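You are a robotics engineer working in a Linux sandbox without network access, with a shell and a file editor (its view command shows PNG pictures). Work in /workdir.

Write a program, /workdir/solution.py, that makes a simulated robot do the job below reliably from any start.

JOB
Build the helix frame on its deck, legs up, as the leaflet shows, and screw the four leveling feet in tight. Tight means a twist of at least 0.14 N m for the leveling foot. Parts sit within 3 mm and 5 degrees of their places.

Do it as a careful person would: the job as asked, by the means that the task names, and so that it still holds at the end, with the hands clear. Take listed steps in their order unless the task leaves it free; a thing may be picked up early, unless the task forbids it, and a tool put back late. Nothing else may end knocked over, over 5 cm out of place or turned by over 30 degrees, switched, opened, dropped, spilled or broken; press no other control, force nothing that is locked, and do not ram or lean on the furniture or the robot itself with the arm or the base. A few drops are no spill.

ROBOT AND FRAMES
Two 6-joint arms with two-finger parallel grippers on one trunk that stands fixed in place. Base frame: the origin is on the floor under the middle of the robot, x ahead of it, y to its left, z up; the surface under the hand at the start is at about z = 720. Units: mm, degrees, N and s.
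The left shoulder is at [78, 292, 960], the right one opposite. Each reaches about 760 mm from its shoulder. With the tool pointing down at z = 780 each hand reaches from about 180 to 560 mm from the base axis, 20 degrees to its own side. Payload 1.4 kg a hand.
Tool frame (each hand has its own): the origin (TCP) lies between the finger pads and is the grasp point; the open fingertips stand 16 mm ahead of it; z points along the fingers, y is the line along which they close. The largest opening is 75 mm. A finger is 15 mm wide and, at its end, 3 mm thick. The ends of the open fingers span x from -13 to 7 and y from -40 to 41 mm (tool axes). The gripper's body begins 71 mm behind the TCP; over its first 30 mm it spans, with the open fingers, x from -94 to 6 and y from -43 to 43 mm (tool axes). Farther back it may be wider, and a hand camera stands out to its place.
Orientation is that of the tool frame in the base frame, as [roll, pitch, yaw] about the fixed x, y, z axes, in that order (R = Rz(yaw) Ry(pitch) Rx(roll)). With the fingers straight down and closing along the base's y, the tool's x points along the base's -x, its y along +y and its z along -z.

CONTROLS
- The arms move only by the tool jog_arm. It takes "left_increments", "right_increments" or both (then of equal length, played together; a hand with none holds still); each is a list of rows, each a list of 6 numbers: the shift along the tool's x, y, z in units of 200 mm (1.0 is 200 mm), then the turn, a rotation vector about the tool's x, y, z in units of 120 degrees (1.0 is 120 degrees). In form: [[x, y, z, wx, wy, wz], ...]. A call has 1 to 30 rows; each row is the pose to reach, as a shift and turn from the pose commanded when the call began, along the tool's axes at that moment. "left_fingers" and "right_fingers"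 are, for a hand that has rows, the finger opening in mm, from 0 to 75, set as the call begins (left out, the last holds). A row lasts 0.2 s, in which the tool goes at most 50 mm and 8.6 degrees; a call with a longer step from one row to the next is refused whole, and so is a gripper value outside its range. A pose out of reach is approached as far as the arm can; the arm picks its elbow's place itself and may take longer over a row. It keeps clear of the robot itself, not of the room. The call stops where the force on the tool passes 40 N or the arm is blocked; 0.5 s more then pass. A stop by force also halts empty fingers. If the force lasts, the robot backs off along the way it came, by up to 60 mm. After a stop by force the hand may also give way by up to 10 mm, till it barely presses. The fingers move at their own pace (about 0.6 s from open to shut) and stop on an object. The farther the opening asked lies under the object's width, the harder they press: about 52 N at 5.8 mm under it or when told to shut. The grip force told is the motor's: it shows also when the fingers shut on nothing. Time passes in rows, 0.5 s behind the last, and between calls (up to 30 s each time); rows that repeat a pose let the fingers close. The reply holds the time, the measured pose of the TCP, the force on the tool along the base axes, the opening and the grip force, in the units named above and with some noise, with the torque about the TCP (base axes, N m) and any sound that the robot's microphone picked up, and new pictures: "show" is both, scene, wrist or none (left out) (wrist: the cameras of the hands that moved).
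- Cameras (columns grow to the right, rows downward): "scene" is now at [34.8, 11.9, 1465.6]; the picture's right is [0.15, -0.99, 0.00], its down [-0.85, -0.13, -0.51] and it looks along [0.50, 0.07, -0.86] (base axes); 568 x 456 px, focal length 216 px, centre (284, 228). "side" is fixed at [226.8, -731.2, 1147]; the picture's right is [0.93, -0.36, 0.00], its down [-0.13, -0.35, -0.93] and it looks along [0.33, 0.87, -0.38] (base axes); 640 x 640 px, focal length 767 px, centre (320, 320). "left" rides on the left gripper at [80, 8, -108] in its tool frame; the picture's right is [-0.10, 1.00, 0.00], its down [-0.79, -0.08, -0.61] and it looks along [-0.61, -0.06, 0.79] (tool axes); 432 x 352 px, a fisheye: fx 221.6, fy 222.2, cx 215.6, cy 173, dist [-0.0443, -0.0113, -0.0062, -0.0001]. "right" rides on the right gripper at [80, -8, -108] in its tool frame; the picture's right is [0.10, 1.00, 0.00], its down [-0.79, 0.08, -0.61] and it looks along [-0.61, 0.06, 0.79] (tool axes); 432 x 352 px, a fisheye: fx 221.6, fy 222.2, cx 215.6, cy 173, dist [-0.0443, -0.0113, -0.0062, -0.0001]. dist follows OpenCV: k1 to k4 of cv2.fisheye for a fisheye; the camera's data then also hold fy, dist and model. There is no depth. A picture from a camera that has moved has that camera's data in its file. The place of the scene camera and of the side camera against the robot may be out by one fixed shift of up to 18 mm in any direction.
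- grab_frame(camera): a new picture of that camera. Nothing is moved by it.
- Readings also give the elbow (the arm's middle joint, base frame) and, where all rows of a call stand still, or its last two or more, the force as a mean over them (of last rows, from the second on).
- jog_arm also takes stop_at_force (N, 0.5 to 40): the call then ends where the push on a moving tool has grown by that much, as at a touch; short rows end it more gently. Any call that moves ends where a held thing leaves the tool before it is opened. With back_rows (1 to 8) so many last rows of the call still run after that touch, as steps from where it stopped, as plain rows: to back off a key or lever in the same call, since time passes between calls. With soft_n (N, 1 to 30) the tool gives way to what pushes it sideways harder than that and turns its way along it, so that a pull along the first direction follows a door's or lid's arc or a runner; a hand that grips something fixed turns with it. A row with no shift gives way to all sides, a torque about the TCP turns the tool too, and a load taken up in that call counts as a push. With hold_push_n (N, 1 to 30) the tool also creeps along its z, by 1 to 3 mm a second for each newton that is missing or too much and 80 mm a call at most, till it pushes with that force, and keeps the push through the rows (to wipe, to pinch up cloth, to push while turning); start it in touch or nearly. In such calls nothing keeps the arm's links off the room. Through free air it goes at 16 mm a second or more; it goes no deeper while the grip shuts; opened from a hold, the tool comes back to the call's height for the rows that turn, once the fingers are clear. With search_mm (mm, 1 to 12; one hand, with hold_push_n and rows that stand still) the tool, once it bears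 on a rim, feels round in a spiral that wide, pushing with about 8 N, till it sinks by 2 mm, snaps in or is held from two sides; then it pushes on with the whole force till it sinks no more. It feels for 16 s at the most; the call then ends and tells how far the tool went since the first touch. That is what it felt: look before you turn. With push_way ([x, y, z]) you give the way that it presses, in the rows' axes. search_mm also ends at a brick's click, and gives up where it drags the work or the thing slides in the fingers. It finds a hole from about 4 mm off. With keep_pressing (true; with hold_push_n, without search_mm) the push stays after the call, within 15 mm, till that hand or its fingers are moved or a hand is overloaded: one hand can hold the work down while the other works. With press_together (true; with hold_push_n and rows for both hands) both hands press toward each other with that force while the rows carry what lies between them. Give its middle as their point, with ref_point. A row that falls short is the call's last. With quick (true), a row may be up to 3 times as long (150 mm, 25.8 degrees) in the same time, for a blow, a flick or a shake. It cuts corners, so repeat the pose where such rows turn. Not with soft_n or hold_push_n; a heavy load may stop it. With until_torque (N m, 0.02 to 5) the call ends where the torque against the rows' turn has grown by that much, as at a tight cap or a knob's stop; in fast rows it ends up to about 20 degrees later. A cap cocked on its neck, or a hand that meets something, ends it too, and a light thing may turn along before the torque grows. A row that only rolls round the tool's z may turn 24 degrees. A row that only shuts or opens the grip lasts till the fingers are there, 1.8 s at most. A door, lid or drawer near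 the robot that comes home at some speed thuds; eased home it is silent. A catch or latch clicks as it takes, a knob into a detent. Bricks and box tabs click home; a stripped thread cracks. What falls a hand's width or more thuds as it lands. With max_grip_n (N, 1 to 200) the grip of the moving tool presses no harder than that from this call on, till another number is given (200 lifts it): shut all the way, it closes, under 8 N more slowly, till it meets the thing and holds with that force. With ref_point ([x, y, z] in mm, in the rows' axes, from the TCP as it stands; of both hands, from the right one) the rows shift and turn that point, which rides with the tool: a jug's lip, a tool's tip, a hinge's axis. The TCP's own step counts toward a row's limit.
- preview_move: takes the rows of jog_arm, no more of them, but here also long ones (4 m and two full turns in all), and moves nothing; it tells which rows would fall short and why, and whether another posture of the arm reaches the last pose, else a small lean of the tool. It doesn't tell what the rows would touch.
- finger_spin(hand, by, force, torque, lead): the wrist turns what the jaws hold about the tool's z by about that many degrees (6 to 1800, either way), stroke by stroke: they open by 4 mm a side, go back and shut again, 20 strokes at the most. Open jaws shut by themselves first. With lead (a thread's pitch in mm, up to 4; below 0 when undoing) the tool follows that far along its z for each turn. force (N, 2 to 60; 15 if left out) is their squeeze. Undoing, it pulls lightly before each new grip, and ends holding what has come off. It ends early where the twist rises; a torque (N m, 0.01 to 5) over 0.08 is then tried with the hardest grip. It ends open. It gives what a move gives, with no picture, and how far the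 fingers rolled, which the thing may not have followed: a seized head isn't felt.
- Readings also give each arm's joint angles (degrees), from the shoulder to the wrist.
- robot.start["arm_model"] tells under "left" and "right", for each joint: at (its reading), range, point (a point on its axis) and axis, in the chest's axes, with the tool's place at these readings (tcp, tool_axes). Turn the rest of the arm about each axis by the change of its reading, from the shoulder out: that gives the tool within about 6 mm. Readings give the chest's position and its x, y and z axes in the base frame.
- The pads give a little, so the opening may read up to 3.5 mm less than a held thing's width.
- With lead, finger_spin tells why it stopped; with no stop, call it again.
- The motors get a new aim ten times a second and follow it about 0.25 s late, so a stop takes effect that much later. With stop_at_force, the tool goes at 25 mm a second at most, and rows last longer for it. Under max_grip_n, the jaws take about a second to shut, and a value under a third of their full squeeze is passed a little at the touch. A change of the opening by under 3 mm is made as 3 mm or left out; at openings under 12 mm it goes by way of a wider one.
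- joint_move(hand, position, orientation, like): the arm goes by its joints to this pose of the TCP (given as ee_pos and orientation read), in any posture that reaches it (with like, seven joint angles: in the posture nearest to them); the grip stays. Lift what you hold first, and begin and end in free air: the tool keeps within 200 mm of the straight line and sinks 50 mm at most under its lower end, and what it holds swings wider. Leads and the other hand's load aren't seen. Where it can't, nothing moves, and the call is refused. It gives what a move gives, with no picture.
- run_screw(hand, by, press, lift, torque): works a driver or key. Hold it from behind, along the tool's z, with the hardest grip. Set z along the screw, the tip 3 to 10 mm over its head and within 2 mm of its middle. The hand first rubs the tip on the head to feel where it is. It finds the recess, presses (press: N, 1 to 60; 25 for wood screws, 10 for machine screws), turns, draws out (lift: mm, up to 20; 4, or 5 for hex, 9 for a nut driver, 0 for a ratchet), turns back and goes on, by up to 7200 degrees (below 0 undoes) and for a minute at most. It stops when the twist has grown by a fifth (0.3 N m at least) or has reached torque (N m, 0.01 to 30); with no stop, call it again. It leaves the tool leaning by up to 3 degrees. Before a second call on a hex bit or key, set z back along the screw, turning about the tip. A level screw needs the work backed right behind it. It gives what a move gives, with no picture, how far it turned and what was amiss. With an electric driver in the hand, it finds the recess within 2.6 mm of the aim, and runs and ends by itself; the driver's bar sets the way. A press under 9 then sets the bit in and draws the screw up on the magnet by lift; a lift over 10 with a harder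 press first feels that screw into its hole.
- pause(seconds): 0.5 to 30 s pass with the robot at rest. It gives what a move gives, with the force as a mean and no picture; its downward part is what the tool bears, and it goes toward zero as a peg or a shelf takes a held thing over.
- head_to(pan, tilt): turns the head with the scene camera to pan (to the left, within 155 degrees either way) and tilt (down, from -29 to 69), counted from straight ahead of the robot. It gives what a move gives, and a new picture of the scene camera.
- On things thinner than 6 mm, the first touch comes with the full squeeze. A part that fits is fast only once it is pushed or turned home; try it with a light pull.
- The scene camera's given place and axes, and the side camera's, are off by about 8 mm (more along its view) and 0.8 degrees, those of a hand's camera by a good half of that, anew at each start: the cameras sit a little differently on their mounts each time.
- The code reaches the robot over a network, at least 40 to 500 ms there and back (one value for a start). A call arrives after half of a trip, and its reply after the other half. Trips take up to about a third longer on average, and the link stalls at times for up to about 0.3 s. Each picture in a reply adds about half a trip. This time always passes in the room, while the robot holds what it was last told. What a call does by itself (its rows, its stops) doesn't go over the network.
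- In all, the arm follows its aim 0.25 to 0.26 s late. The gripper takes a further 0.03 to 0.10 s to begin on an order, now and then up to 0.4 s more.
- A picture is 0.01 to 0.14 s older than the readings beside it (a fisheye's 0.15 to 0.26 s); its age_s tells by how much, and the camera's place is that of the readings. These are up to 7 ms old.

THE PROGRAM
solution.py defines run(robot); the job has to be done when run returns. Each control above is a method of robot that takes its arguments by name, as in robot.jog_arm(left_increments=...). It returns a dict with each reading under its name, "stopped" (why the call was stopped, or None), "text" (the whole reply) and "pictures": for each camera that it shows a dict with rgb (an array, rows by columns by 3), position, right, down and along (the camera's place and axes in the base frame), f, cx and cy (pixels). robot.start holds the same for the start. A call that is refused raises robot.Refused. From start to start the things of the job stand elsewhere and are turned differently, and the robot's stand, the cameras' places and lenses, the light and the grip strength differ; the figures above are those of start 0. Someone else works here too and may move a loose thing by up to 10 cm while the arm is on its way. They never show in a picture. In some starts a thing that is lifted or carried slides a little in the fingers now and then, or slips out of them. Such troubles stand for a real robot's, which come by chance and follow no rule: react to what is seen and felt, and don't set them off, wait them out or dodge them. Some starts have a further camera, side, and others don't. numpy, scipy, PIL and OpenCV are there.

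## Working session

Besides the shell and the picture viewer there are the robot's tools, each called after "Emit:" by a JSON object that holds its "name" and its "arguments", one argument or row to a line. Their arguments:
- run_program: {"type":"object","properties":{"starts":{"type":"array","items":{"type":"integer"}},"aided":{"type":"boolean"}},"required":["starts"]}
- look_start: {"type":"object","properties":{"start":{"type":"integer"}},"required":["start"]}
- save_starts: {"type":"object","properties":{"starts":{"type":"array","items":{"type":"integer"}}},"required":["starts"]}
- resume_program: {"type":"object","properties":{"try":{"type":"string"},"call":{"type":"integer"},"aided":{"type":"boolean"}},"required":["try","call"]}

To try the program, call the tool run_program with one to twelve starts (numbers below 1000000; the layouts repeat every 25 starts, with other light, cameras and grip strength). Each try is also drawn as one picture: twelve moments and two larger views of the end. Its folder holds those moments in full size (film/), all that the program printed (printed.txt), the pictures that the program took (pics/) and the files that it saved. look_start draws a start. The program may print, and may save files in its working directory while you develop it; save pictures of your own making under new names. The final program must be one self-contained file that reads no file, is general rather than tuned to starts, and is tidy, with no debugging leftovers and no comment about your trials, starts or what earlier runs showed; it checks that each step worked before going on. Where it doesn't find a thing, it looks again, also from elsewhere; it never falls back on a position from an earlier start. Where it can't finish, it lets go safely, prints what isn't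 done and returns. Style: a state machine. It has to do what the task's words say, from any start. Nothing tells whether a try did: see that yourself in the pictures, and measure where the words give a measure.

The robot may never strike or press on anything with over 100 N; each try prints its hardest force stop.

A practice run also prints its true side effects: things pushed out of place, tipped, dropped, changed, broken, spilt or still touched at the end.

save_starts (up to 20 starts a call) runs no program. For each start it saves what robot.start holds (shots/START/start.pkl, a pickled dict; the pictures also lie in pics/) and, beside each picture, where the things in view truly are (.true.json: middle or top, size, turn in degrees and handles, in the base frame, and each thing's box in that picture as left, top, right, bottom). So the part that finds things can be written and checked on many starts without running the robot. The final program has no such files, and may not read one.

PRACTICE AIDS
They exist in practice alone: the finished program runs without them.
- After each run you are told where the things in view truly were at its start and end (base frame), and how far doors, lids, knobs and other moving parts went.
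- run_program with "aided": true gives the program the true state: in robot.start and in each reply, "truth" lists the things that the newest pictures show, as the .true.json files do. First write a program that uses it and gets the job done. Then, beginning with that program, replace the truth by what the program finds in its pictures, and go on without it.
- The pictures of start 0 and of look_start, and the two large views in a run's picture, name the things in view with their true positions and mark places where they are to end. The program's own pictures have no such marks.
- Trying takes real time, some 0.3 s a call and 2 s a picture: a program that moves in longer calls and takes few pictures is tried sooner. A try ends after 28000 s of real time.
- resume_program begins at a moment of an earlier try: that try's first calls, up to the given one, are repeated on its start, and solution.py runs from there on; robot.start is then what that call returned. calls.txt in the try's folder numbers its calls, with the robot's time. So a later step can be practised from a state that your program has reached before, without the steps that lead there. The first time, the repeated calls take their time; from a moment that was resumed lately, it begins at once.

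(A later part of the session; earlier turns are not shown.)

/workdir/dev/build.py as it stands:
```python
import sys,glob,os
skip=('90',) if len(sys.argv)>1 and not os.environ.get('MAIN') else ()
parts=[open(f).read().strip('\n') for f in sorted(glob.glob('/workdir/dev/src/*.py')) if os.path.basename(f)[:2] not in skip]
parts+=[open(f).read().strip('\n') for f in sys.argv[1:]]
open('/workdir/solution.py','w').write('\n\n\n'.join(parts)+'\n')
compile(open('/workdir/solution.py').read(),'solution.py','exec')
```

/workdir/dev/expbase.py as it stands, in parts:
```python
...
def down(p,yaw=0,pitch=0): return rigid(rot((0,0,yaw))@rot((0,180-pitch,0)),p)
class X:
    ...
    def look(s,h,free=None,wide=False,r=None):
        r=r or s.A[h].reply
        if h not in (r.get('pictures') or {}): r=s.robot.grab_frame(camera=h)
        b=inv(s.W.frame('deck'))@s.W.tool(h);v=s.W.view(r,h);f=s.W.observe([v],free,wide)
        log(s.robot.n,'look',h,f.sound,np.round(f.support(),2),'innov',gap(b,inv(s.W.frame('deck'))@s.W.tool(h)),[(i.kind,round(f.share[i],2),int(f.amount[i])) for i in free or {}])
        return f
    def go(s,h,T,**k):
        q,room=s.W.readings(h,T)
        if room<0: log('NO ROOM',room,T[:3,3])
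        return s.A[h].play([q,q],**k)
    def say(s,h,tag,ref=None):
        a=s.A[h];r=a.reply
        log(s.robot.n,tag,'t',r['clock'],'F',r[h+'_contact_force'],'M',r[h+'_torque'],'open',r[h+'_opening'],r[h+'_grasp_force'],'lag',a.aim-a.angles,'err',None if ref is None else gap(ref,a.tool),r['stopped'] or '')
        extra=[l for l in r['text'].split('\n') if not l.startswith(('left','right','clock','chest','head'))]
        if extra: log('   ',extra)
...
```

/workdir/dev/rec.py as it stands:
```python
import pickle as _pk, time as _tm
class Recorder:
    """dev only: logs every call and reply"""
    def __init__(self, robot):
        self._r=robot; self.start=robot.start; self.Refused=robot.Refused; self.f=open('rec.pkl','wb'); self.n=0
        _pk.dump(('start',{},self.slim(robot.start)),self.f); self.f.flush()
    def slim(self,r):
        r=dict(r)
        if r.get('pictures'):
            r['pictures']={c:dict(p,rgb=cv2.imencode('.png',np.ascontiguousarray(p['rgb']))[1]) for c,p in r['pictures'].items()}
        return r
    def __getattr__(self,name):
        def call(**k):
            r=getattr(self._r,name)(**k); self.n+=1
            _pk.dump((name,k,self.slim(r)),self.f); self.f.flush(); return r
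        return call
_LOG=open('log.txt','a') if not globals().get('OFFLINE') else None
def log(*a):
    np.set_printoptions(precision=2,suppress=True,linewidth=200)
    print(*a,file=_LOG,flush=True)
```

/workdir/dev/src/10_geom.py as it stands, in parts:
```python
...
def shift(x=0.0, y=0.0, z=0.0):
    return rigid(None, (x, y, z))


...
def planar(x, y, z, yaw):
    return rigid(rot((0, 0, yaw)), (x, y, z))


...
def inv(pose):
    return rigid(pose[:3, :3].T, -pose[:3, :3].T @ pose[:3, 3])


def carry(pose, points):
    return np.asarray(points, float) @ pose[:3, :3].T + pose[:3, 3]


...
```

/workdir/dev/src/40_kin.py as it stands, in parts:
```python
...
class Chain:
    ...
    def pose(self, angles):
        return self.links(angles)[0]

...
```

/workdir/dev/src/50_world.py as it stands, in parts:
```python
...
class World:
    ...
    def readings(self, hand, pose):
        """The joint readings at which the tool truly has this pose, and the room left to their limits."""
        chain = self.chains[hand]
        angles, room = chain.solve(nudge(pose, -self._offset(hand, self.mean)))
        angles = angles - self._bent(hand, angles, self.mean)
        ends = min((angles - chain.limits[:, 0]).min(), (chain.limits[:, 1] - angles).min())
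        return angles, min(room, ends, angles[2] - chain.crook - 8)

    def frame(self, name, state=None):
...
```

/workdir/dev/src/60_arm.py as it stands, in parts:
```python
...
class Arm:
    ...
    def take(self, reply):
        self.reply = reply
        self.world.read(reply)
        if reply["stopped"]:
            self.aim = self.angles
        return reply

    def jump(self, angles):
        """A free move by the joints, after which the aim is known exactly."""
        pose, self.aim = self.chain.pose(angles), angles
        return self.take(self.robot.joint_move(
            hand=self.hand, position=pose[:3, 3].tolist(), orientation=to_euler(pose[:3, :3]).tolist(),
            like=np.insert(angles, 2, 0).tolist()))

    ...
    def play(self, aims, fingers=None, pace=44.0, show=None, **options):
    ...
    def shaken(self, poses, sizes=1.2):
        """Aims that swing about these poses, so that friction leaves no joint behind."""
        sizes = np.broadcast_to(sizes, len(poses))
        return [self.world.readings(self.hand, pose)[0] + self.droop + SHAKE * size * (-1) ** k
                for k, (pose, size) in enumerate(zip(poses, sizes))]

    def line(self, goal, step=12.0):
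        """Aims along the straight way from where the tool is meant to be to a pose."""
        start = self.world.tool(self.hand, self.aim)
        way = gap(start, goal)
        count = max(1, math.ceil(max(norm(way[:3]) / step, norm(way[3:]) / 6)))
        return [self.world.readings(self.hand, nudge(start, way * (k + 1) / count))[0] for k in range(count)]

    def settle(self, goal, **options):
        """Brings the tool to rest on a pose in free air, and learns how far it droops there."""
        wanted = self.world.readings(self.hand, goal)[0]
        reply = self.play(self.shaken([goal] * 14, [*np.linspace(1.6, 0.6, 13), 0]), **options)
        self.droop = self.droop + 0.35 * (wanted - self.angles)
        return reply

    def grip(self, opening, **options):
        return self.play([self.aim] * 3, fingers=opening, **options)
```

Emit:
{"name": "run_program", "arguments": {
  "starts": [6,43,2,21,4,23]
}}

```text
start 6: the program ran to its end; ended at 207 s after 75 calls; force stops 0; side effects: frame long2 is still touched; picture: runs/009_start6/film.png
truly, at the start (base frame, mm): frame deck middle [447.0, 3.0, 740.0], turned -91.0 degrees; long joist middle [433.0, 293.0, 751.0], turned 1.0 degrees; cross joist middle [431.0, 419.0, 755.0], turned 1.0 degrees; long joist middle [434.0, 251.0, 751.0], turned 1.0 degrees; cross joist middle [432.0, 377.0, 755.0], turned 1.0 degrees; long joist middle [435.0, 209.0, 751.0], turned 1.0 degrees; cross joist middle [433.0, 335.0, 755.0], turned 1.0 degrees; frame leg middle [311.0, -347.0, 776.0], turned -91.0 degrees; frame leg middle [381.0, -348.0, 776.0], turned -91.0 degrees; frame leg middle [451.0, -350.0, 776.0], turned -91.0 degrees; frame leg middle [521.0, -352.0, 776.0], turned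 -91.0 degrees; leveling foot middle [331.0, -297.0, 739.0], turned -134.0 degrees; leveling foot middle [324.0, -202.0, 739.0], turned 55.0 degrees; leveling foot middle [538.0, -193.0, 733.0], turned -175.0 degrees; leveling foot middle [485.0, -208.0, 739.0], turned 142.0 degrees; leg rack middle [418.0, -299.0, 731.0], turned -91.0 degrees
truly, at the end (base frame, mm): frame deck middle [452.0, 0.0, 740.0], turned -91.0 degrees; long joist middle [433.0, 293.0, 751.0], turned 1.0 degrees; cross joist middle [431.0, 419.0, 755.0], turned 1.0 degrees; long joist middle [434.0, 251.0, 751.0], turned 1.0 degrees; cross joist middle [432.0, 377.0, 755.0], turned 1.0 degrees; long joist middle [451.0, 1.0, 760.0], turned -91.0 degrees; cross joist middle [433.0, 335.0, 755.0], turned 1.0 degrees; frame leg middle [311.0, -347.0, 776.0], turned -91.0 degrees; frame leg middle [381.0, -348.0, 776.0], turned -91.0 degrees; frame leg middle [451.0, -350.0, 776.0], turned -91.0 degrees; frame leg middle [521.0, -352.0, 776.0], turned -91.0 degrees; leveling foot middle [331.0, -297.0, 739.0], turned -134.0 degrees; leveling foot middle [324.0, -202.0, 739.0], turned 55.0 degrees; leveling foot middle [538.0, -193.0, 733.0], turned -175.0 degrees; leveling foot middle [485.0, -208.0, 739.0], turned 142.0 degrees; joist rack middle [433.0, 314.0, 734.0], turned -89.0 degrees

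start 43: the program ran to its end; ended at 211 s after 75 calls; force stops 0; side effects: frame long2 is still touched; picture: runs/009_start43/film.png
truly, at the start (base frame, mm): frame deck middle [390.0, 50.0, 740.0], turned -90.0 degrees; long joist middle [371.0, 359.0, 751.0], turned -5.0 degrees; cross joist middle [382.0, 485.0, 755.0], turned -5.0 degrees; long joist middle [368.0, 318.0, 751.0], turned -5.0 degrees; cross joist middle [378.0, 443.0, 755.0], turned -5.0 degrees; long joist middle [364.0, 276.0, 751.0], turned -5.0 degrees; cross joist middle [375.0, 401.0, 755.0], turned -5.0 degrees; frame leg middle [279.0, -315.0, 776.0], turned -87.0 degrees; frame leg middle [349.0, -312.0, 776.0], turned -87.0 degrees; frame leg middle [419.0, -308.0, 776.0], turned -87.0 degrees; frame leg middle [488.0, -305.0, 776.0], turned -87.0 degrees; leveling foot middle [275.0, -245.0, 739.0], turned -72.0 degrees; leveling foot middle [408.0, -155.0, 733.0], turned 29.0 degrees; leveling foot middle [363.0, -265.0, 739.0], turned -28.0 degrees; leveling foot middle [479.0, -178.0, 739.0], turned 138.0 degrees; leg rack middle [381.0, -260.0, 731.0], turned -87.0 degrees
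truly, at the end (base frame, mm): frame deck middle [390.0, 50.0, 740.0], turned -90.0 degrees; long joist middle [371.0, 359.0, 751.0], turned -5.0 degrees; cross joist middle [382.0, 485.0, 755.0], turned -5.0 degrees; long joist middle [368.0, 318.0, 751.0], turned -5.0 degrees; cross joist middle [378.0, 443.0, 755.0], turned -5.0 degrees; long joist middle [390.0, 51.0, 763.0], turned -90.0 degrees; cross joist middle [375.0, 401.0, 755.0], turned -5.0 degrees; frame leg middle [279.0, -315.0, 776.0], turned -87.0 degrees; frame leg middle [349.0, -312.0, 776.0], turned -87.0 degrees; frame leg middle [419.0, -308.0, 776.0], turned -87.0 degrees; frame leg middle [488.0, -305.0, 776.0], turned -87.0 degrees; leveling foot middle [275.0, -245.0, 739.0], turned -72.0 degrees; leveling foot middle [408.0, -155.0, 733.0], turned 29.0 degrees; leveling foot middle [363.0, -265.0, 739.0], turned -28.0 degrees; leveling foot middle [479.0, -178.0, 739.0], turned 138.0 degrees; leg rack middle [381.0, -260.0, 731.0], turned -87.0 degrees

start 2: the program ran to its end; ended at 229 s after 75 calls; force stops 0; side effects: frame long2 is still touched; picture: runs/009_start2/film.png
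truly, at the start (base frame, mm): frame deck middle [375.0, -62.0, 740.0], turned -178.0 degrees; long joist middle [379.0, 237.0, 751.0], turned 3.0 degrees; cross joist middle [372.0, 362.0, 755.0], turned 3.0 degrees; long joist middle [382.0, 195.0, 751.0], turned 3.0 degrees; cross joist middle [375.0, 320.0, 755.0], turned 3.0 degrees; long joist middle [384.0, 153.0, 751.0], turned 3.0 degrees; cross joist middle [377.0, 278.0, 755.0], turned 3.0 degrees; frame leg middle [247.0, -393.0, 776.0], turned -103.0 degrees; frame leg middle [315.0, -408.0, 776.0], turned -103.0 degrees; frame leg middle [384.0, -424.0, 776.0], turned -103.0 degrees; frame leg middle [452.0, -439.0, 776.0], turned -103.0 degrees; leveling foot middle [274.0, -257.0, 739.0], turned 176.0 degrees; leveling foot middle [332.0, -358.0, 739.0], turned 28.0 degrees; leveling foot middle [465.0, -376.0, 741.0], turned -23.0 degrees; leveling foot middle [419.0, -271.0, 733.0], turned -7.0 degrees; leg rack middle [361.0, -367.0, 731.0], turned -103.0 degrees
truly, at the end (base frame, mm): frame deck middle [375.0, -62.0, 740.0], turned -178.0 degrees; long joist middle [379.0, 237.0, 751.0], turned 3.0 degrees; cross joist middle [372.0, 362.0, 755.0], turned 3.0 degrees; long joist middle [382.0, 195.0, 751.0], turned 3.0 degrees; cross joist middle [375.0, 320.0, 755.0], turned 3.0 degrees; long joist middle [372.0, -61.0, 764.0], turned 2.0 degrees; cross joist middle [377.0, 278.0, 755.0], turned 3.0 degrees; frame leg middle [247.0, -393.0, 776.0], turned -103.0 degrees; frame leg middle [315.0, -408.0, 776.0], turned -103.0 degrees; frame leg middle [384.0, -424.0, 776.0], turned -103.0 degrees; frame leg middle [452.0, -439.0, 776.0], turned -103.0 degrees; leveling foot middle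 [274.0, -257.0, 739.0], turned 176.0 degrees; leveling foot middle [332.0, -358.0, 739.0], turned 28.0 degrees; leveling foot middle [465.0, -376.0, 741.0], turned -23.0 degrees; leveling foot middle [419.0, -271.0, 733.0], turned -7.0 degrees; leg rack middle [361.0, -367.0, 731.0], turned -103.0 degrees

start 21: the program ran to its end; ended at 228 s after 75 calls; force stops 0; side effects: frame long2 is still touched; picture: runs/009_start21/film.png
truly, at the start (base frame, mm): frame deck middle [387.0, -85.0, 740.0], turned 171.0 degrees; long joist middle [366.0, 198.0, 751.0], turned 0.0 degrees; cross joist middle [366.0, 324.0, 755.0], turned 0.0 degrees; long joist middle [365.0, 156.0, 751.0], turned 0.0 degrees; cross joist middle [366.0, 282.0, 755.0], turned 0.0 degrees; long joist middle [365.0, 114.0, 751.0], turned 0.0 degrees; cross joist middle [366.0, 240.0, 755.0], turned 0.0 degrees; frame leg middle [259.0, -474.0, 776.0], turned -89.0 degrees; frame leg middle [329.0, -473.0, 776.0], turned -89.0 degrees; frame leg middle [399.0, -472.0, 776.0], turned -89.0 degrees; frame leg middle [469.0, -471.0, 776.0], turned -89.0 degrees; leveling foot middle [304.0, -326.0, 739.0], turned -114.0 degrees; leveling foot middle [393.0, -282.0, 733.0], turned -6.0 degrees; leveling foot middle [404.0, -427.0, 739.0], turned -13.0 degrees; leveling foot middle [492.0, -415.0, 739.0], turned -165.0 degrees; leg rack middle [363.0, -422.0, 731.0], turned -89.0 degrees
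truly, at the end (base frame, mm): frame deck middle [387.0, -85.0, 740.0], turned 171.0 degrees; long joist middle [366.0, 198.0, 751.0], turned 0.0 degrees; cross joist middle [366.0, 324.0, 755.0], turned 0.0 degrees; long joist middle [365.0, 156.0, 751.0], turned 0.0 degrees; cross joist middle [366.0, 282.0, 755.0], turned 0.0 degrees; long joist middle [386.0, -84.0, 762.0], turned -9.0 degrees; cross joist middle [366.0, 240.0, 755.0], turned 0.0 degrees; frame leg middle [259.0, -474.0, 776.0], turned -89.0 degrees; frame leg middle [329.0, -473.0, 776.0], turned -89.0 degrees; frame leg middle [399.0, -472.0, 776.0], turned -89.0 degrees; frame leg middle [469.0, -471.0, 776.0], turned -89.0 degrees; leveling foot middle [304.0, -326.0, 739.0], turned -114.0 degrees; leveling foot middle [393.0, -282.0, 733.0], turned -6.0 degrees; leveling foot middle [404.0, -427.0, 739.0], turned -13.0 degrees; leveling foot middle [492.0, -415.0, 739.0], turned -165.0 degrees; leg rack middle [363.0, -422.0, 731.0], turned -89.0 degrees

start 4: the program ran to its end; ended at 211 s after 75 calls; force stops 0; side effects: frame long2 is still touched; picture: runs/009_start4/film.png
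truly, at the start (base frame, mm): frame deck middle [392.0, -58.0, 740.0], turned -100.0 degrees; long joist middle [405.0, 273.0, 751.0], turned 5.0 degrees; cross joist middle [394.0, 398.0, 755.0], turned 5.0 degrees; long joist middle [409.0, 231.0, 751.0], turned 5.0 degrees; cross joist middle [397.0, 357.0, 755.0], turned 5.0 degrees; long joist middle [413.0, 189.0, 751.0], turned 5.0 degrees; cross joist middle [401.0, 315.0, 755.0], turned 5.0 degrees; frame leg middle [269.0, -427.0, 776.0], turned -95.0 degrees; frame leg middle [339.0, -433.0, 776.0], turned -95.0 degrees; frame leg middle [409.0, -438.0, 776.0], turned -95.0 degrees; frame leg middle [479.0, -444.0, 776.0], turned -95.0 degrees; leveling foot middle [272.0, -363.0, 741.0], turned -37.0 degrees; leveling foot middle [353.0, -278.0, 733.0], turned -168.0 degrees; leveling foot middle [324.0, -391.0, 739.0], turned -123.0 degrees; leveling foot middle [462.0, -274.0, 733.0], turned 1.0 degrees; leg rack middle [378.0, -386.0, 731.0], turned -95.0 degrees
truly, at the end (base frame, mm): frame deck middle [413.0, -78.0, 740.0], turned -101.0 degrees; long joist middle [405.0, 273.0, 751.0], turned 5.0 degrees; cross joist middle [394.0, 398.0, 755.0], turned 5.0 degrees; long joist middle [409.0, 231.0, 751.0], turned 5.0 degrees; cross joist middle [397.0, 357.0, 755.0], turned 5.0 degrees; long joist middle [412.0, -75.0, 762.0], turned -101.0 degrees; cross joist middle [401.0, 315.0, 755.0], turned 5.0 degrees; frame leg middle [269.0, -427.0, 776.0], turned -95.0 degrees; frame leg middle [339.0, -433.0, 776.0], turned -95.0 degrees; frame leg middle [409.0, -438.0, 776.0], turned -95.0 degrees; frame leg middle [479.0, -444.0, 776.0], turned -95.0 degrees; leveling foot middle [272.0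, -363.0, 741.0], turned -37.0 degrees; leveling foot middle [353.0, -278.0, 733.0], turned -168.0 degrees; leveling foot middle [324.0, -391.0, 739.0], turned -123.0 degrees; leveling foot middle [462.0, -274.0, 733.0], turned 1.0 degrees; helix frame leaflet middle [690.0, -112.0, 853.0], turned -95.0 degrees

start 23: the program ran to its end; ended at 215 s after 75 calls; force stops 1, the hardest at 40 N; side effects: frame long2 is still touched; picture: runs/009_start23/film.png
truly, at the start (base frame, mm): frame deck middle [461.0, 52.0, 740.0], turned -89.0 degrees; long joist middle [448.0, 370.0, 751.0], turned 7.0 degrees; cross joist middle [433.0, 496.0, 755.0], turned 7.0 degrees; long joist middle [453.0, 329.0, 751.0], turned 7.0 degrees; cross joist middle [438.0, 454.0, 755.0], turned 7.0 degrees; long joist middle [458.0, 287.0, 751.0], turned 7.0 degrees; cross joist middle [443.0, 412.0, 755.0], turned 7.0 degrees; frame leg middle [315.0, -305.0, 776.0], turned -90.0 degrees; frame leg middle [385.0, -305.0, 776.0], turned -90.0 degrees; frame leg middle [455.0, -305.0, 776.0], turned -90.0 degrees; frame leg middle [525.0, -305.0, 776.0], turned -90.0 degrees; leveling foot middle [325.0, -176.0, 739.0], turned -112.0 degrees; leveling foot middle [478.0, -229.0, 737.0], turned 16.0 degrees; leveling foot middle [457.0, -127.0, 736.0], turned 84.0 degrees; leveling foot middle [550.0, -180.0, 737.0], turned -108.0 degrees; joist rack middle [446.0, 391.0, 734.0], turned -83.0 degrees
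truly, at the end (base frame, mm): frame deck middle [461.0, 52.0, 740.0], turned -89.0 degrees; long joist middle [448.0, 370.0, 751.0], turned 7.0 degrees; cross joist middle [433.0, 496.0, 755.0], turned 7.0 degrees; long joist middle [453.0, 329.0, 751.0], turned 7.0 degrees; cross joist middle [438.0, 454.0, 755.0], turned 7.0 degrees; long joist middle [457.0, 55.0, 764.0], turned -89.0 degrees; cross joist middle [443.0, 412.0, 755.0], turned 7.0 degrees; frame leg middle [315.0, -305.0, 776.0], turned -90.0 degrees; frame leg middle [385.0, -305.0, 776.0], turned -90.0 degrees; frame leg middle [455.0, -305.0, 776.0], turned -90.0 degrees; frame leg middle [525.0, -305.0, 776.0], turned -90.0 degrees; leveling foot middle [325.0, -176.0, 739.0], turned -112.0 degrees; leveling foot middle [478.0, -229.0, 737.0], turned 16.0 degrees; leveling foot middle [457.0, -128.0, 736.0], turned 82.0 degrees; leveling foot middle [550.0, -180.0, 737.0], turned -108.0 degrees; helix frame leaflet middle [751.0, -57.0, 853.0], turned -88.0 degrees
```

```bash
cd /workdir/runs; for s in 6 43 2 21 4 23; do grep -E 'grasp|^inhand|RES|NO ROOM' 009_start$s/log.txt; done;  grep -E '^   [ABCD]' 009_start6/log.txt
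```

```text
grasp 14.8 (0, -40, 0)
inhand [ 1.3  -0.01 -0.16 -0.   -0.44 -0.01]
RES A (0, 0, 0) [ 8.73 11.41  7.44  2.57 -0.94 -0.55] deck [-0.4   0.1   0.17]
RES B (0, 0, 0) [ 6.9   9.9   7.26  2.3  -0.76 -0.42] deck [-0.03 -0.02  0.06]
RES C (0, 0, 0) [ 7.23  9.65  7.93  2.34 -1.47 -1.23] deck [ 2.23 -2.23  0.66]
RES D (0, 0, 0) [ 0.4   2.22  6.08  0.79 -0.15 -0.37] deck [ 0.17 -0.67  0.04]
RES A (1.2, 1.2, 0.4) [ 9.2  13.66  7.21  2.54 -1.14  0.13] deck [-0.21 -0.49  0.07]
RES B (1.2, 1.2, 0.4) [10.83 12.46  7.08  2.58 -0.95 -0.13] deck [-1.03  1.17  0.12]
RES C (1.2, 1.2, 0.4) [ 9.35 12.33  7.95  2.35 -1.33 -0.44] deck [-1.07  0.68  0.07]
RES D (1.2, 1.2, 0.4) [ 1.03 -0.3  -1.46 -0.27  0.25 -0.02] deck [0.79 0.88 0.33]
RES A (-1.2, -1.2, -0.4) [ 7.01 10.56  6.97  2.42 -1.14 -0.34] deck [-0.14 -0.02 -0.21]
RES B (-1.2, -1.2, -0.4) [ 8.1   8.76  7.27  2.32 -1.28 -0.8 ] deck [ 1.15  0.23 -0.01]
RES C (-1.2, -1.2, -0.4) [ 8.65 11.2   8.32  2.78 -1.72 -1.01] deck [-0.59  0.24  0.04]
RES D (-1.2, -1.2, -0.4) [ 0.65 -0.47  0.23  0.14 -0.32 -0.23] deck [-0.1  -0.01 -0.03]
grasp 14.8 (0, -20, 0)
inhand [ 0.14 -0.02  2.22 -0.   -0.09 -0.05]
RES A (0, 0, 0) [ 0.22  0.45  2.83 -0.13  0.46 -0.  ] deck [ 0.39 -0.8   0.06]
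RES B (0, 0, 0) [ 4.72  5.26  8.96  1.6  -0.   -0.16] deck [-0.1  -0.4   0.02]
RES C (0, 0, 0) [ 0.6   0.06  0.72  0.29  0.9  -0.05] deck [ 0.3  -0.13  0.12]
RES D (0, 0, 0) [ 0.45 -0.05  0.82  0.23  0.14 -0.05] deck [ 0.15 -0.24 -0.01]
RES A (1.2, 1.2, 0.4) [ 0.61  0.23 -0.27 -0.22  0.77  0.1 ] deck [ 0.42 -0.13  0.1 ]
RES B (1.2, 1.2, 0.4) [ 7.34  8.08  7.39  1.44 -0.09  0.23] deck [-0.64 -0.14  0.01]
RES C (1.2, 1.2, 0.4) [ 6.67  5.24  7.52  1.15 -0.19 -0.24] deck [-0.01  0.3   0.15]
RES D (1.2, 1.2, 0.4) [ 0.51 -0.23  0.02  0.04  0.44  0.15] deck [-0.21 -0.2  -0.  ]
RES A (-1.2, -1.2, -0.4) [ 4.05  4.05  6.43  1.19  0.02 -0.95] deck [0.29 0.27 0.09]
RES B (-1.2, -1.2, -0.4) [ 4.33  3.91  6.31  1.44  0.04 -0.88] deck [0.22 0.37 0.16]
RES C (-1.2, -1.2, -0.4) [ 2.53  2.92  6.32  1.21  0.26 -0.88] deck [ 0.15 -0.45  0.03]
RES D (-1.2, -1.2, -0.4) [ 0.23 -0.79  1.12  0.41 -0.08 -0.29] deck [0.76 0.29 0.04]
grasp 14.8 (0, -40, 0)
inhand [ 0.74 -0.01  1.17 -0.   -0.37 -0.02]
RES A (0, 0, 0) [ 8.06  3.76  6.94 -0.31 -0.76 -0.13] deck [-1.2  -0.13  0.07]
RES B (0, 0, 0) [ 7.44  2.37  6.74 -0.45 -0.65 -0.06] deck [-1.04 -0.36 -0.03]
RES C (0, 0, 0) [ 7.43  5.13  5.74 -0.21 -0.07 -0.2 ] deck [-0.9  -0.44 -0.01]
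RES D (0, 0, 0) [ 0.29  0.26 -0.92 -0.22  0.2  -0.06] deck [-0.71 -0.37 -0.02]
RES A (1.2, 1.2, 0.4) [ 8.15  5.35  6.37 -0.41 -0.52  0.42] deck [-0.82 -0.28 -0.01]
RES B (1.2, 1.2, 0.4) [ 7.73  3.7   6.37 -0.73 -0.65  0.3 ] deck [-0.42 -0.3  -0.01]
RES C (1.2, 1.2, 0.4) [ 7.6   4.56  6.3  -0.63 -0.57  0.16] deck [-0.78 -0.23 -0.05]
RES D (1.2, 1.2, 0.4) [ 0.78  0.3   1.3  -0.52 -0.03  0.12] deck [-0.58  0.04 -0.07]
RES A (-1.2, -1.2, -0.4) [ 7.29  2.97  6.12 -0.45 -0.48 -0.21] deck [-0.88 -0.24 -0.02]
RES B (-1.2, -1.2, -0.4) [ 6.04  2.57  6.04 -0.46 -0.47 -0.4 ] deck [-0.18 -0.57 -0.03]
RES C (-1.2, -1.2, -0.4) [ 4.58  2.35  5.82 -0.51 -0.3  -0.55] deck [-0.71 -0.35 -0.05]
RES D (-1.2, -1.2, -0.4) [ 0.04 -0.09 -0.06 -0.52  0.1  -0.23] deck [-0.58 -0.08 -0.08]
grasp 13.8 (0, -40, 10)
inhand [-0.   -0.02  0.41 -0.   -0.2  -0.03]
RES A (0, 0, 0) [ 8.03  3.92  7.87 -0.24 -1.08 -0.18] deck [-1.25  0.19 -0.02]
RES B (0, 0, 0) [ 8.16  5.04  7.76 -0.25 -0.95 -0.09] deck [-1.17 -0.26 -0.  ]
RES C (0, 0, 0) [-0.06  0.55 -0.46 -0.64  0.33 -0.2 ] deck [0.94 0.26 0.07]
RES D (0, 0, 0) [ 0.32  0.42  0.37 -0.33  0.3   0.03] deck [-0.99 -0.22 -0.02]
RES A (1.2, 1.2, 0.4) [ 8.3   6.27  7.26  0.16 -0.42  0.32] deck [-1.1  -0.24 -0.05]
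RES B (1.2, 1.2, 0.4) [10.12  3.66  8.16 -0.31 -1.18  0.48] deck [-1.21 -0.23 -0.07]
RES C (1.2, 1.2, 0.4) [ 0.4   0.68 -0.8  -0.61  0.46  0.03] deck [0.75 0.19 0.04]
RES D (1.2, 1.2, 0.4) [ 0.42  0.06 -0.12 -0.27  0.43  0.03] deck [0.14 0.31 0.08]
RES A (-1.2, -1.2, -0.4) [ 6.17  4.11  7.48  0.11 -0.61 -0.42] deck [-1.39 -0.2  -0.04]
RES B (-1.2, -1.2, -0.4) [ 6.    2.25  7.62 -0.17 -0.79 -0.46] deck [-0.57 -0.13 -0.04]
RES C (-1.2, -1.2, -0.4) [ 3.53  1.78  6.76 -0.36 -0.16 -0.83] deck [-0.5  -0.42 -0.04]
RES D (-1.2, -1.2, -0.4) [-0.03  0.01  0.14 -0.18  0.14 -0.27] deck [-0.62 -0.19 -0.01]
grasp 14.8 (180, -40, 0)
inhand [ 0.48 -0.01  0.18 -0.   -0.34 -0.01]
RES A (0, 0, 0) [ 9.79 14.25  9.14  3.15 -1.31 -0.77] deck [-0.1  -0.    0.26]
RES B (0, 0, 0) [ 8.9  10.8   8.79  2.83 -0.67 -0.63] deck [0.05 0.64 0.2 ]
RES C (0, 0, 0) [11.04 14.15  9.54  3.2  -1.82 -0.79] deck [0. 0. 0.]
RES D (0, 0, 0) [-0.57  4.25  7.57  1.15 -0.17 -0.12] deck [0. 0. 0.]
RES A (1.2, 1.2, 0.4) [10.89 14.53  9.17  2.97 -1.46  0.14] deck [0. 0. 0.]
RES B (1.2, 1.2, 0.4) [ 9.17 -7.53  9.89  2.98 -1.99  0.87] deck [21.38 -6.97 -0.7 ]
RES C (1.2, 1.2, 0.4) [ 2.13 19.11 14.74  3.73 -2.13 -0.17] deck [-0.96 -9.34 -0.07]
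RES D (1.2, 1.2, 0.4) [ 2.05  4.06 11.21  1.37 -0.28 -0.06] deck [1.53 0.36 0.27]
RES A (-1.2, -1.2, -0.4) [10.24 15.69 11.98  3.29 -2.18 -0.59] deck [-0.43 -0.92  0.03]
RES B (-1.2, -1.2, -0.4) [ 5.55 10.69 10.69  2.08 -1.37 -0.5 ] deck [-0.51 -0.74 -0.03]
RES C (-1.2, -1.2, -0.4) [ 9.97  9.29 10.64  2.75 -1.46 -0.98] deck [0.13 0.25 0.13]
RES D (-1.2, -1.2, -0.4) [-0.38  3.82  9.19  1.35 -0.61 -0.6 ] deck [-1.76 -0.52 -0.06]
grasp 14.8 (0, -20, 0)
inhand [ 1.29 -0.02 -1.41  0.   -0.22 -0.02]
RES A (0, 0, 0) [ 4.75  6.36  8.85  1.64 -0.04 -0.14] deck [ 0.7  -0.46  0.17]
RES B (0, 0, 0) [ 5.04  6.98  9.07  1.66 -0.02 -0.08] deck [ 0.14 -0.05  0.04]
RES C (0, 0, 0) [ 7.19 11.73 10.11  3.01 -0.3  -0.96] deck [-0.46  0.04  0.08]
RES D (0, 0, 0) [-2.09  2.75  8.86  0.9   0.41 -0.06] deck [-0.49 -0.42 -0.04]
RES A (1.2, 1.2, 0.4) [ 6.78 12.41  9.1   2.67  0.14 -0.08] deck [-0.34  0.06  0.06]
RES B (1.2, 1.2, 0.4) [ 5.36 11.03  9.1   2.13  0.03  0.38] deck [-0.38 -0.28  0.02]
RES C (1.2, 1.2, 0.4) [ 4.31  6.46  8.99  1.34  0.37 -0.02] deck [-0.44 -0.23  0.05]
RES D (1.2, 1.2, 0.4) [ 0.24 -0.07  1.82 -0.21  0.35  0.04] deck [-0.47  0.11  0.22]
RES A (-1.2, -1.2, -0.4) [ 1.91  1.26  8.55  0.67  0.42 -0.79] deck [ 0.12 -0.15  0.11]
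RES B (-1.2, -1.2, -0.4) [ 1.02  1.85  8.23  0.72  0.56 -0.54] deck [ 0.07 -0.12  0.05]
RES C (-1.2, -1.2, -0.4) [ 0.62  3.04  8.39  1.41  0.35 -0.94] deck [-0.55 -0.99 -0.04]
RES D (-1.2, -1.2, -0.4) [-3.74 -1.96  8.32  0.14  0.44 -0.42] deck [-0.28 -0.54  0.03]
   A [5.22 0.42 6.59] [-9.51  0.04  0.24] [2.5, -1.0, 1.5]
   A [26.12 39.59 15.85] [-3.27 -3.81  0.38] [0.4, -0.9, 4.3]
   A [ 9.51 12.96  6.68] [ 2.43 -1.14 -0.46] [1.2, -0.6, 3.0]
   B [-1.79 -1.52  7.91] [-9.72 -0.34 -0.12] [-3.6, 2.8, -0.4]
   B [21.25 28.09 15.21] [-5.56 -2.91 -0.01] [-5.3, 3.5, 2.3]
   B [ 7.54 11.66  6.98] [ 2.16 -0.83 -0.35] [0.1, 0.4, 3.7]
   C [-1.01 -1.52 10.51] [-9.76  1.5  -0.15] [-6.4, 3.7, 0.7]
   C [23.36 34.84  6.67] [-2.79 -1.15 -0.23] [-17.7, 13.7, 6.2]
   C [10.9  14.41  7.68] [ 2.35 -1.44 -0.42] [2.1, -1.8, 3.5]
   D [-0.55  0.36  6.08] [-0.12 -0.12 -0.34] [-3.1, 2.1, 0.1]
   D [-1.52  1.58  8.91] [ 0.25 -0.74 -0.4 ] [-1.2, 0.1, -0.3]
   D [1.3  3.12 5.58] [ 0.83 -0.16 -0.33] [-1.6, 0.8, 2.4]
   A [9.64 2.22 5.63] [-9.21 -0.09  0.34] [0.0, 1.2, 2.5]
   A [24.93 30.41  8.87] [-3.81 -3.33  0.29] [-10.8, 7.6, 8.1]
   A [10.87 15.53  6.63] [ 2.54 -1.35  0.17] [2.4, -2.6, 2.9]
   B [-1.51 -2.81  6.08] [-10.11   0.08   0.13] [-1.6, 0.9, 1.6]
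   B [21.58 34.86 10.15] [-3.37 -2.88  0.35] [-10.8, 8.7, 6.7]
   B [10.15 13.17  6.25] [ 2.28 -1.   -0.  ] [-3.5, 1.9, 2.4]
   C [ 3.12 -0.25  5.51] [-9.51  1.11  0.44] [5.7, -4.2, 0.0]
   C [28.68 40.16 20.34] [-1.26 -3.25  0.07] [-5.7, 4.2, 3.8]
   C [ 9.28 12.81  7.81] [ 2.15 -1.   -0.28] [-2.0, 2.9, 1.7]
   D [ 1.01 -1.38  1.84] [-0.29  0.09  0.17] [-2.6, 2.5, 0.1]
   D [0.05 0.12 3.7 ] [-0.45 -0.97  0.09] [-0.7, 0.5, -0.9]
   D [-0.14  0.41 -1.55] [-0.26  0.18  0.36] [-3.9, 3.1, -0.4]
   A [ 7.32 -0.64  5.46] [-9.4  -0.16 -0.48] [3.7, -3.5, 1.5]
   A [29.14 38.2  16.37] [-1.93 -4.16 -0.63] [-9.3, 6.5, 6.3]
   A [ 8.17 12.24  6.14] [ 2.23 -1.29 -0.67] [-1.9, 1.5, 1.9]
   B [-4.   -2.81  7.5 ] [-9.52 -0.17 -0.33] [-0.5, 1.3, -0.7]
   B [21.79 32.93 10.22] [-2.79 -2.6  -0.57] [-10.4, 8.2, 5.5]
   B [ 8.98 12.02  7.21] [ 2.34 -1.32 -0.79] [2.3, -1.4, 2.6]
   C [-3.65 -3.52  7.05] [-9.76  1.77 -0.47] [-3.4, 3.0, -1.0]
   C [17.67 30.61  7.25] [-2.25 -0.72 -0.68] [-11.4, 8.5, 5.5]
   C [ 9.67 12.7   7.94] [ 2.72 -1.54 -0.93] [-2.4, 0.9, 2.6]
   D [-0.57  1.33  6.  ] [ 0.44 -0.11 -0.61] [2.2, -1.7, 1.5]
   D [-0.79 -0.3   6.85] [-0.04 -1.21 -0.74] [-0.8, 0.4, 1.7]
   D [ 0.94 -0.41 -0.16] [ 0.19 -0.3  -0.28] [-2.1, 0.8, 1.4]
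```

```bash
cd /workdir/dev
cat > exp6.py <<'E'
def run(robot):
    x=X(robot);W=x.W;h='right';a=x.A[h]
    D=lambda:W.frame('deck');L=lambda:W.frame('leg rack')
    tr=x.robot.grab_frame(camera='scene')['truth']
    legs=np.array(sorted([t['centre'] for t in tr if t['name']=='frame leg']));d=legs[-1]-legs[0]
    LT=planar(*legs.mean(0)[:2],720,np.degrees(np.arctan2(d[1],d[0])))@shift(0,50)
    feet=sorted([t for t in tr if 'foot' in t['name'] and t['tilt']==0],key=lambda t:t['centre'][0])
    for p,yaw in(((0,90,190),20),((-40,40,190),-20)):
        x.go(h,down(L()[:3,3]+p,yaw),show='wrist');x.look(h,wide=True)
    for n,f in enumerate(feet[:2]):
        top=carry(inv(LT),f['centre'])+(0,0,12.5);log('foot',f)
        F=lambda u:L()@down(top+(0,0,u),0)@shift(2,0,0)
        x.go(h,F(110),fingers=46);a.play(a.line(F(40)));a.settle(F(30),show='wrist');x.look(h)
        a.play(a.shaken([F(u) for u in np.linspace(30,4,8)]));a.settle(F(4),show='wrist');x.look(h)
        a.grip(0,show='wrist',max_grip_n=30);x.say(h,'gripped',F(4))
        held=inv(a.tool)@L()@shift(*top);held[1,3]=0
        a.play(a.line(shift(z=130)@a.tool)+[],show='wrist')
        leg=x.K['leg rack'][1+n]
        T=lambda u,dx=0,dy=0:W.pose(leg)@shift(dx,dy,25.5+u)@inv(held)
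        x.go(h,T(25));a.settle(T(12),show='wrist');x.look(h,{leg:np.array([.5,.5,0,.3,.3,.5])});x.say(h,'over',T(0))
        a.settle(T(5),show='wrist');x.look(h);x.say(h,'over',T(0))
        poses=[T(u) for u in np.linspace(5,-4,8)]+[T(-4,r*math.cos(t),r*math.sin(t)) for r,t in zip(np.linspace(1,3,14),np.arange(14)*.9)]+[T(-5)]*3
        a.play(a.shaken(poses,[1.5]*24+[0]),show='wrist');x.look(h);x.say(h,'in',T(0))
        a.play(a.shaken([T(-10)]*6,[1.2]*5+[0]),show='wrist');x.look(h);x.say(h,'pressed',T(0));log([t for t in a.reply['truth'] if 'foot' in t['name'] and t['centre'][2]>790])
        if n==1:
            a.grip(46,show='wrist');x.look(h);x.say(h,'released',T(0));log([t for t in a.reply['truth'] if 'foot' in t['name'] and t['centre'][2]>790])
            a.settle(T(-4),show='wrist');x.look(h)
        for k in range(4):
            r=a.take(x.robot.finger_spin(hand=h,by=1080,force=15,torque=.2,lead=1.0));x.say(h,'spun',T(0));log(r['text'][-600:])
            r=x.robot.grab_frame(camera=h);x.look(h,r=r);log([t for t in r['truth'] if 'foot' in t['name'] and t['centre'][2]>790])
        a.aim=a.angles;a.play(a.line(shift(z=60)@a.tool),fingers=46);a.jump(a.angles)
    # pull the deck by the near right bracket
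    x.go(h,down(D()[:3,3]+(-40,-90,190),0),fingers=30,show='wrist');x.look(h,wide=True)
    c=min([(i*117,j*71) for i in(1,-1) for j in(1,-1)],key=lambda c:carry(D(),(*c,0))[:2]@(1,1))
    Gs=[D()@down((*c,45),yaw) for yaw in(0,180)];G=max(Gs,key=lambda G:W.readings(h,G)[1])
    x.go(h,shift(z=40)@G);a.settle(shift(z=25)@G,show='wrist');x.look(h);a.play(a.line(G));a.settle(G);a.grip(0,max_grip_n=200);x.say(h,'bracket',G)
    for k in range(1,4):
        a.play(a.line(shift(x=-28*k)@G,6)+[],show='wrist');x.say(h,'pull',shift(x=-28*k)@G);log([t['centre']+[t['yaw']] for t in a.reply['truth'] if 'deck' in t['name']])
    a.grip(30);a.play(a.line(shift(z=90)@a.tool))
E
python3 build.py rec.py expbase.py exp6.py
```

```text
(no output)
```

Emit:
{"name": "run_program", "arguments": {
  "starts": [6,43,11],
  "aided": true
}}

```text
start 6: the program ran to its end; ended at 469 s after 63 calls; force stops 0; side effects: none; picture: runs/010_start6/film.png
truly, at the start (base frame, mm): frame deck middle [447.0, 3.0, 740.0], turned -91.0 degrees; long joist middle [433.0, 293.0, 751.0], turned 1.0 degrees; cross joist middle [431.0, 419.0, 755.0], turned 1.0 degrees; long joist middle [434.0, 251.0, 751.0], turned 1.0 degrees; cross joist middle [432.0, 377.0, 755.0], turned 1.0 degrees; long joist middle [435.0, 209.0, 751.0], turned 1.0 degrees; cross joist middle [433.0, 335.0, 755.0], turned 1.0 degrees; frame leg middle [311.0, -347.0, 776.0], turned -91.0 degrees; frame leg middle [381.0, -348.0, 776.0], turned -91.0 degrees; frame leg middle [451.0, -350.0, 776.0], turned -91.0 degrees; frame leg middle [521.0, -352.0, 776.0], turned -91.0 degrees; leveling foot middle [331.0, -297.0, 739.0], turned -134.0 degrees; leveling foot middle [324.0, -202.0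, 739.0], turned 55.0 degrees; leveling foot middle [538.0, -193.0, 733.0], turned -175.0 degrees; leveling foot middle [485.0, -208.0, 739.0], turned 142.0 degrees; leg rack middle [418.0, -299.0, 731.0], turned -91.0 degrees
truly, at the end (base frame, mm): frame deck middle [388.0, 2.0, 740.0], turned -95.0 degrees; long joist middle [433.0, 293.0, 751.0], turned 1.0 degrees; cross joist middle [431.0, 419.0, 755.0], turned 1.0 degrees; long joist middle [434.0, 251.0, 751.0], turned 1.0 degrees; cross joist middle [432.0, 377.0, 755.0], turned 1.0 degrees; long joist middle [435.0, 209.0, 751.0], turned 1.0 degrees; cross joist middle [433.0, 335.0, 755.0], turned 1.0 degrees; frame leg middle [312.0, -346.0, 776.0], turned -92.0 degrees; frame leg middle [372.0, -340.0, 779.0], turned -94.0 degrees; frame leg middle [457.0, -340.0, 780.0], turned -91.0 degrees; frame leg middle [521.0, -352.0, 776.0], turned -92.0 degrees; leveling foot middle [361.0, -328.0, 832.0], turned 65.0 degrees; leveling foot middle [312.0, -346.0, 832.0], turned -46.0 degrees; leveling foot middle [538.0, -193.0, 733.0], turned -175.0 degrees; leveling foot middle [485.0, -208.0, 739.0], turned 142.0 degrees; leg rack middle [418.0, -299.0, 731.0], turned -91.0 degrees

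start 43: the program ran to its end; ended at 276 s after 63 calls; force stops 0; side effects: none; picture: runs/010_start43/film.png
truly, at the start (base frame, mm): frame deck middle [390.0, 50.0, 740.0], turned -90.0 degrees; long joist middle [371.0, 359.0, 751.0], turned -5.0 degrees; cross joist middle [382.0, 485.0, 755.0], turned -5.0 degrees; long joist middle [368.0, 318.0, 751.0], turned -5.0 degrees; cross joist middle [378.0, 443.0, 755.0], turned -5.0 degrees; long joist middle [364.0, 276.0, 751.0], turned -5.0 degrees; cross joist middle [375.0, 401.0, 755.0], turned -5.0 degrees; frame leg middle [279.0, -315.0, 776.0], turned -87.0 degrees; frame leg middle [349.0, -312.0, 776.0], turned -87.0 degrees; frame leg middle [419.0, -308.0, 776.0], turned -87.0 degrees; frame leg middle [488.0, -305.0, 776.0], turned -87.0 degrees; leveling foot middle [275.0, -245.0, 739.0], turned -72.0 degrees; leveling foot middle [408.0, -155.0, 733.0], turned 29.0 degrees; leveling foot middle [363.0, -265.0, 739.0], turned -28.0 degrees; leveling foot middle [479.0, -178.0, 739.0], turned 138.0 degrees; leg rack middle [381.0, -260.0, 731.0], turned -87.0 degrees
truly, at the end (base frame, mm): frame deck middle [326.0, 53.0, 740.0], turned -92.0 degrees; long joist middle [371.0, 359.0, 751.0], turned -5.0 degrees; cross joist middle [382.0, 485.0, 755.0], turned -5.0 degrees; long joist middle [368.0, 318.0, 751.0], turned -5.0 degrees; cross joist middle [378.0, 443.0, 755.0], turned -5.0 degrees; long joist middle [364.0, 276.0, 751.0], turned -5.0 degrees; cross joist middle [375.0, 401.0, 755.0], turned -5.0 degrees; frame leg middle [274.0, -306.0, 778.0], turned -88.0 degrees; frame leg middle [349.0, -311.0, 776.0], turned -86.0 degrees; frame leg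 middle [446.0, -302.0, 772.0], turned -83.0 degrees; frame leg middle [497.0, -305.0, 777.0], turned -88.0 degrees; leveling foot middle [266.0, -296.0, 832.0], turned 115.0 degrees; leveling foot middle [408.0, -155.0, 733.0], turned 29.0 degrees; leveling foot middle [349.0, -265.0, 737.0], turned -32.0 degrees; leveling foot middle [480.0, -178.0, 739.0], turned 138.0 degrees; leg rack middle [382.0, -260.0, 731.0], turned -88.0 degrees

start 11: the program ran to its end; ended at 516 s after 63 calls; force stops 0; side effects: none; picture: runs/010_start11/film.png
truly, at the start (base frame, mm): frame deck middle [472.0, -101.0, 740.0], turned -89.0 degrees; long joist middle [470.0, 198.0, 751.0], turned -1.0 degrees; cross joist middle [473.0, 324.0, 755.0], turned -1.0 degrees; long joist middle [470.0, 156.0, 751.0], turned -1.0 degrees; cross joist middle [472.0, 282.0, 755.0], turned -1.0 degrees; long joist middle [469.0, 114.0, 751.0], turned -1.0 degrees; cross joist middle [471.0, 240.0, 755.0], turned -1.0 degrees; frame leg middle [298.0, -476.0, 776.0], turned -80.0 degrees; frame leg middle [367.0, -465.0, 776.0], turned -80.0 degrees; frame leg middle [436.0, -453.0, 776.0], turned -80.0 degrees; frame leg middle [505.0, -441.0, 776.0], turned -80.0 degrees; leveling foot middle [341.0, -397.0, 739.0], turned -88.0 degrees; leveling foot middle [402.0, -328.0, 739.0], turned 158.0 degrees; leveling foot middle [330.0, -314.0, 733.0], turned 178.0 degrees; leveling foot middle [476.0, -399.0, 739.0], turned 79.0 degrees; leg rack middle [393.0, -409.0, 731.0], turned -80.0 degrees
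truly, at the end (base frame, mm): frame deck middle [386.0, -89.0, 740.0], turned -93.0 degrees; long joist middle [470.0, 198.0, 751.0], turned -1.0 degrees; cross joist middle [473.0, 324.0, 755.0], turned -1.0 degrees; long joist middle [470.0, 156.0, 751.0], turned -1.0 degrees; cross joist middle [472.0, 282.0, 755.0], turned -1.0 degrees; long joist middle [469.0, 114.0, 751.0], turned -1.0 degrees; cross joist middle [471.0, 240.0, 755.0], turned -1.0 degrees; frame leg middle [295.0, -468.0, 777.0], turned -80.0 degrees; frame leg middle [366.0, -464.0, 776.0], turned -84.0 degrees; frame leg middle [436.0, -452.0, 776.0], turned -80.0 degrees; frame leg middle [505.0, -441.0, 776.0], turned -80.0 degrees; leveling foot middle [366.0, -464.0, 831.0], turned 53.0 degrees; leveling foot middle [402.0, -327.0, 739.0], turned 158.0 degrees; leveling foot middle [294.0, -457.0, 831.0], turned -18.0 degrees; leveling foot middle [475.0, -399.0, 739.0], turned 78.0 degrees; leg rack middle [393.0, -409.0, 731.0], turned -80.0 degrees
```

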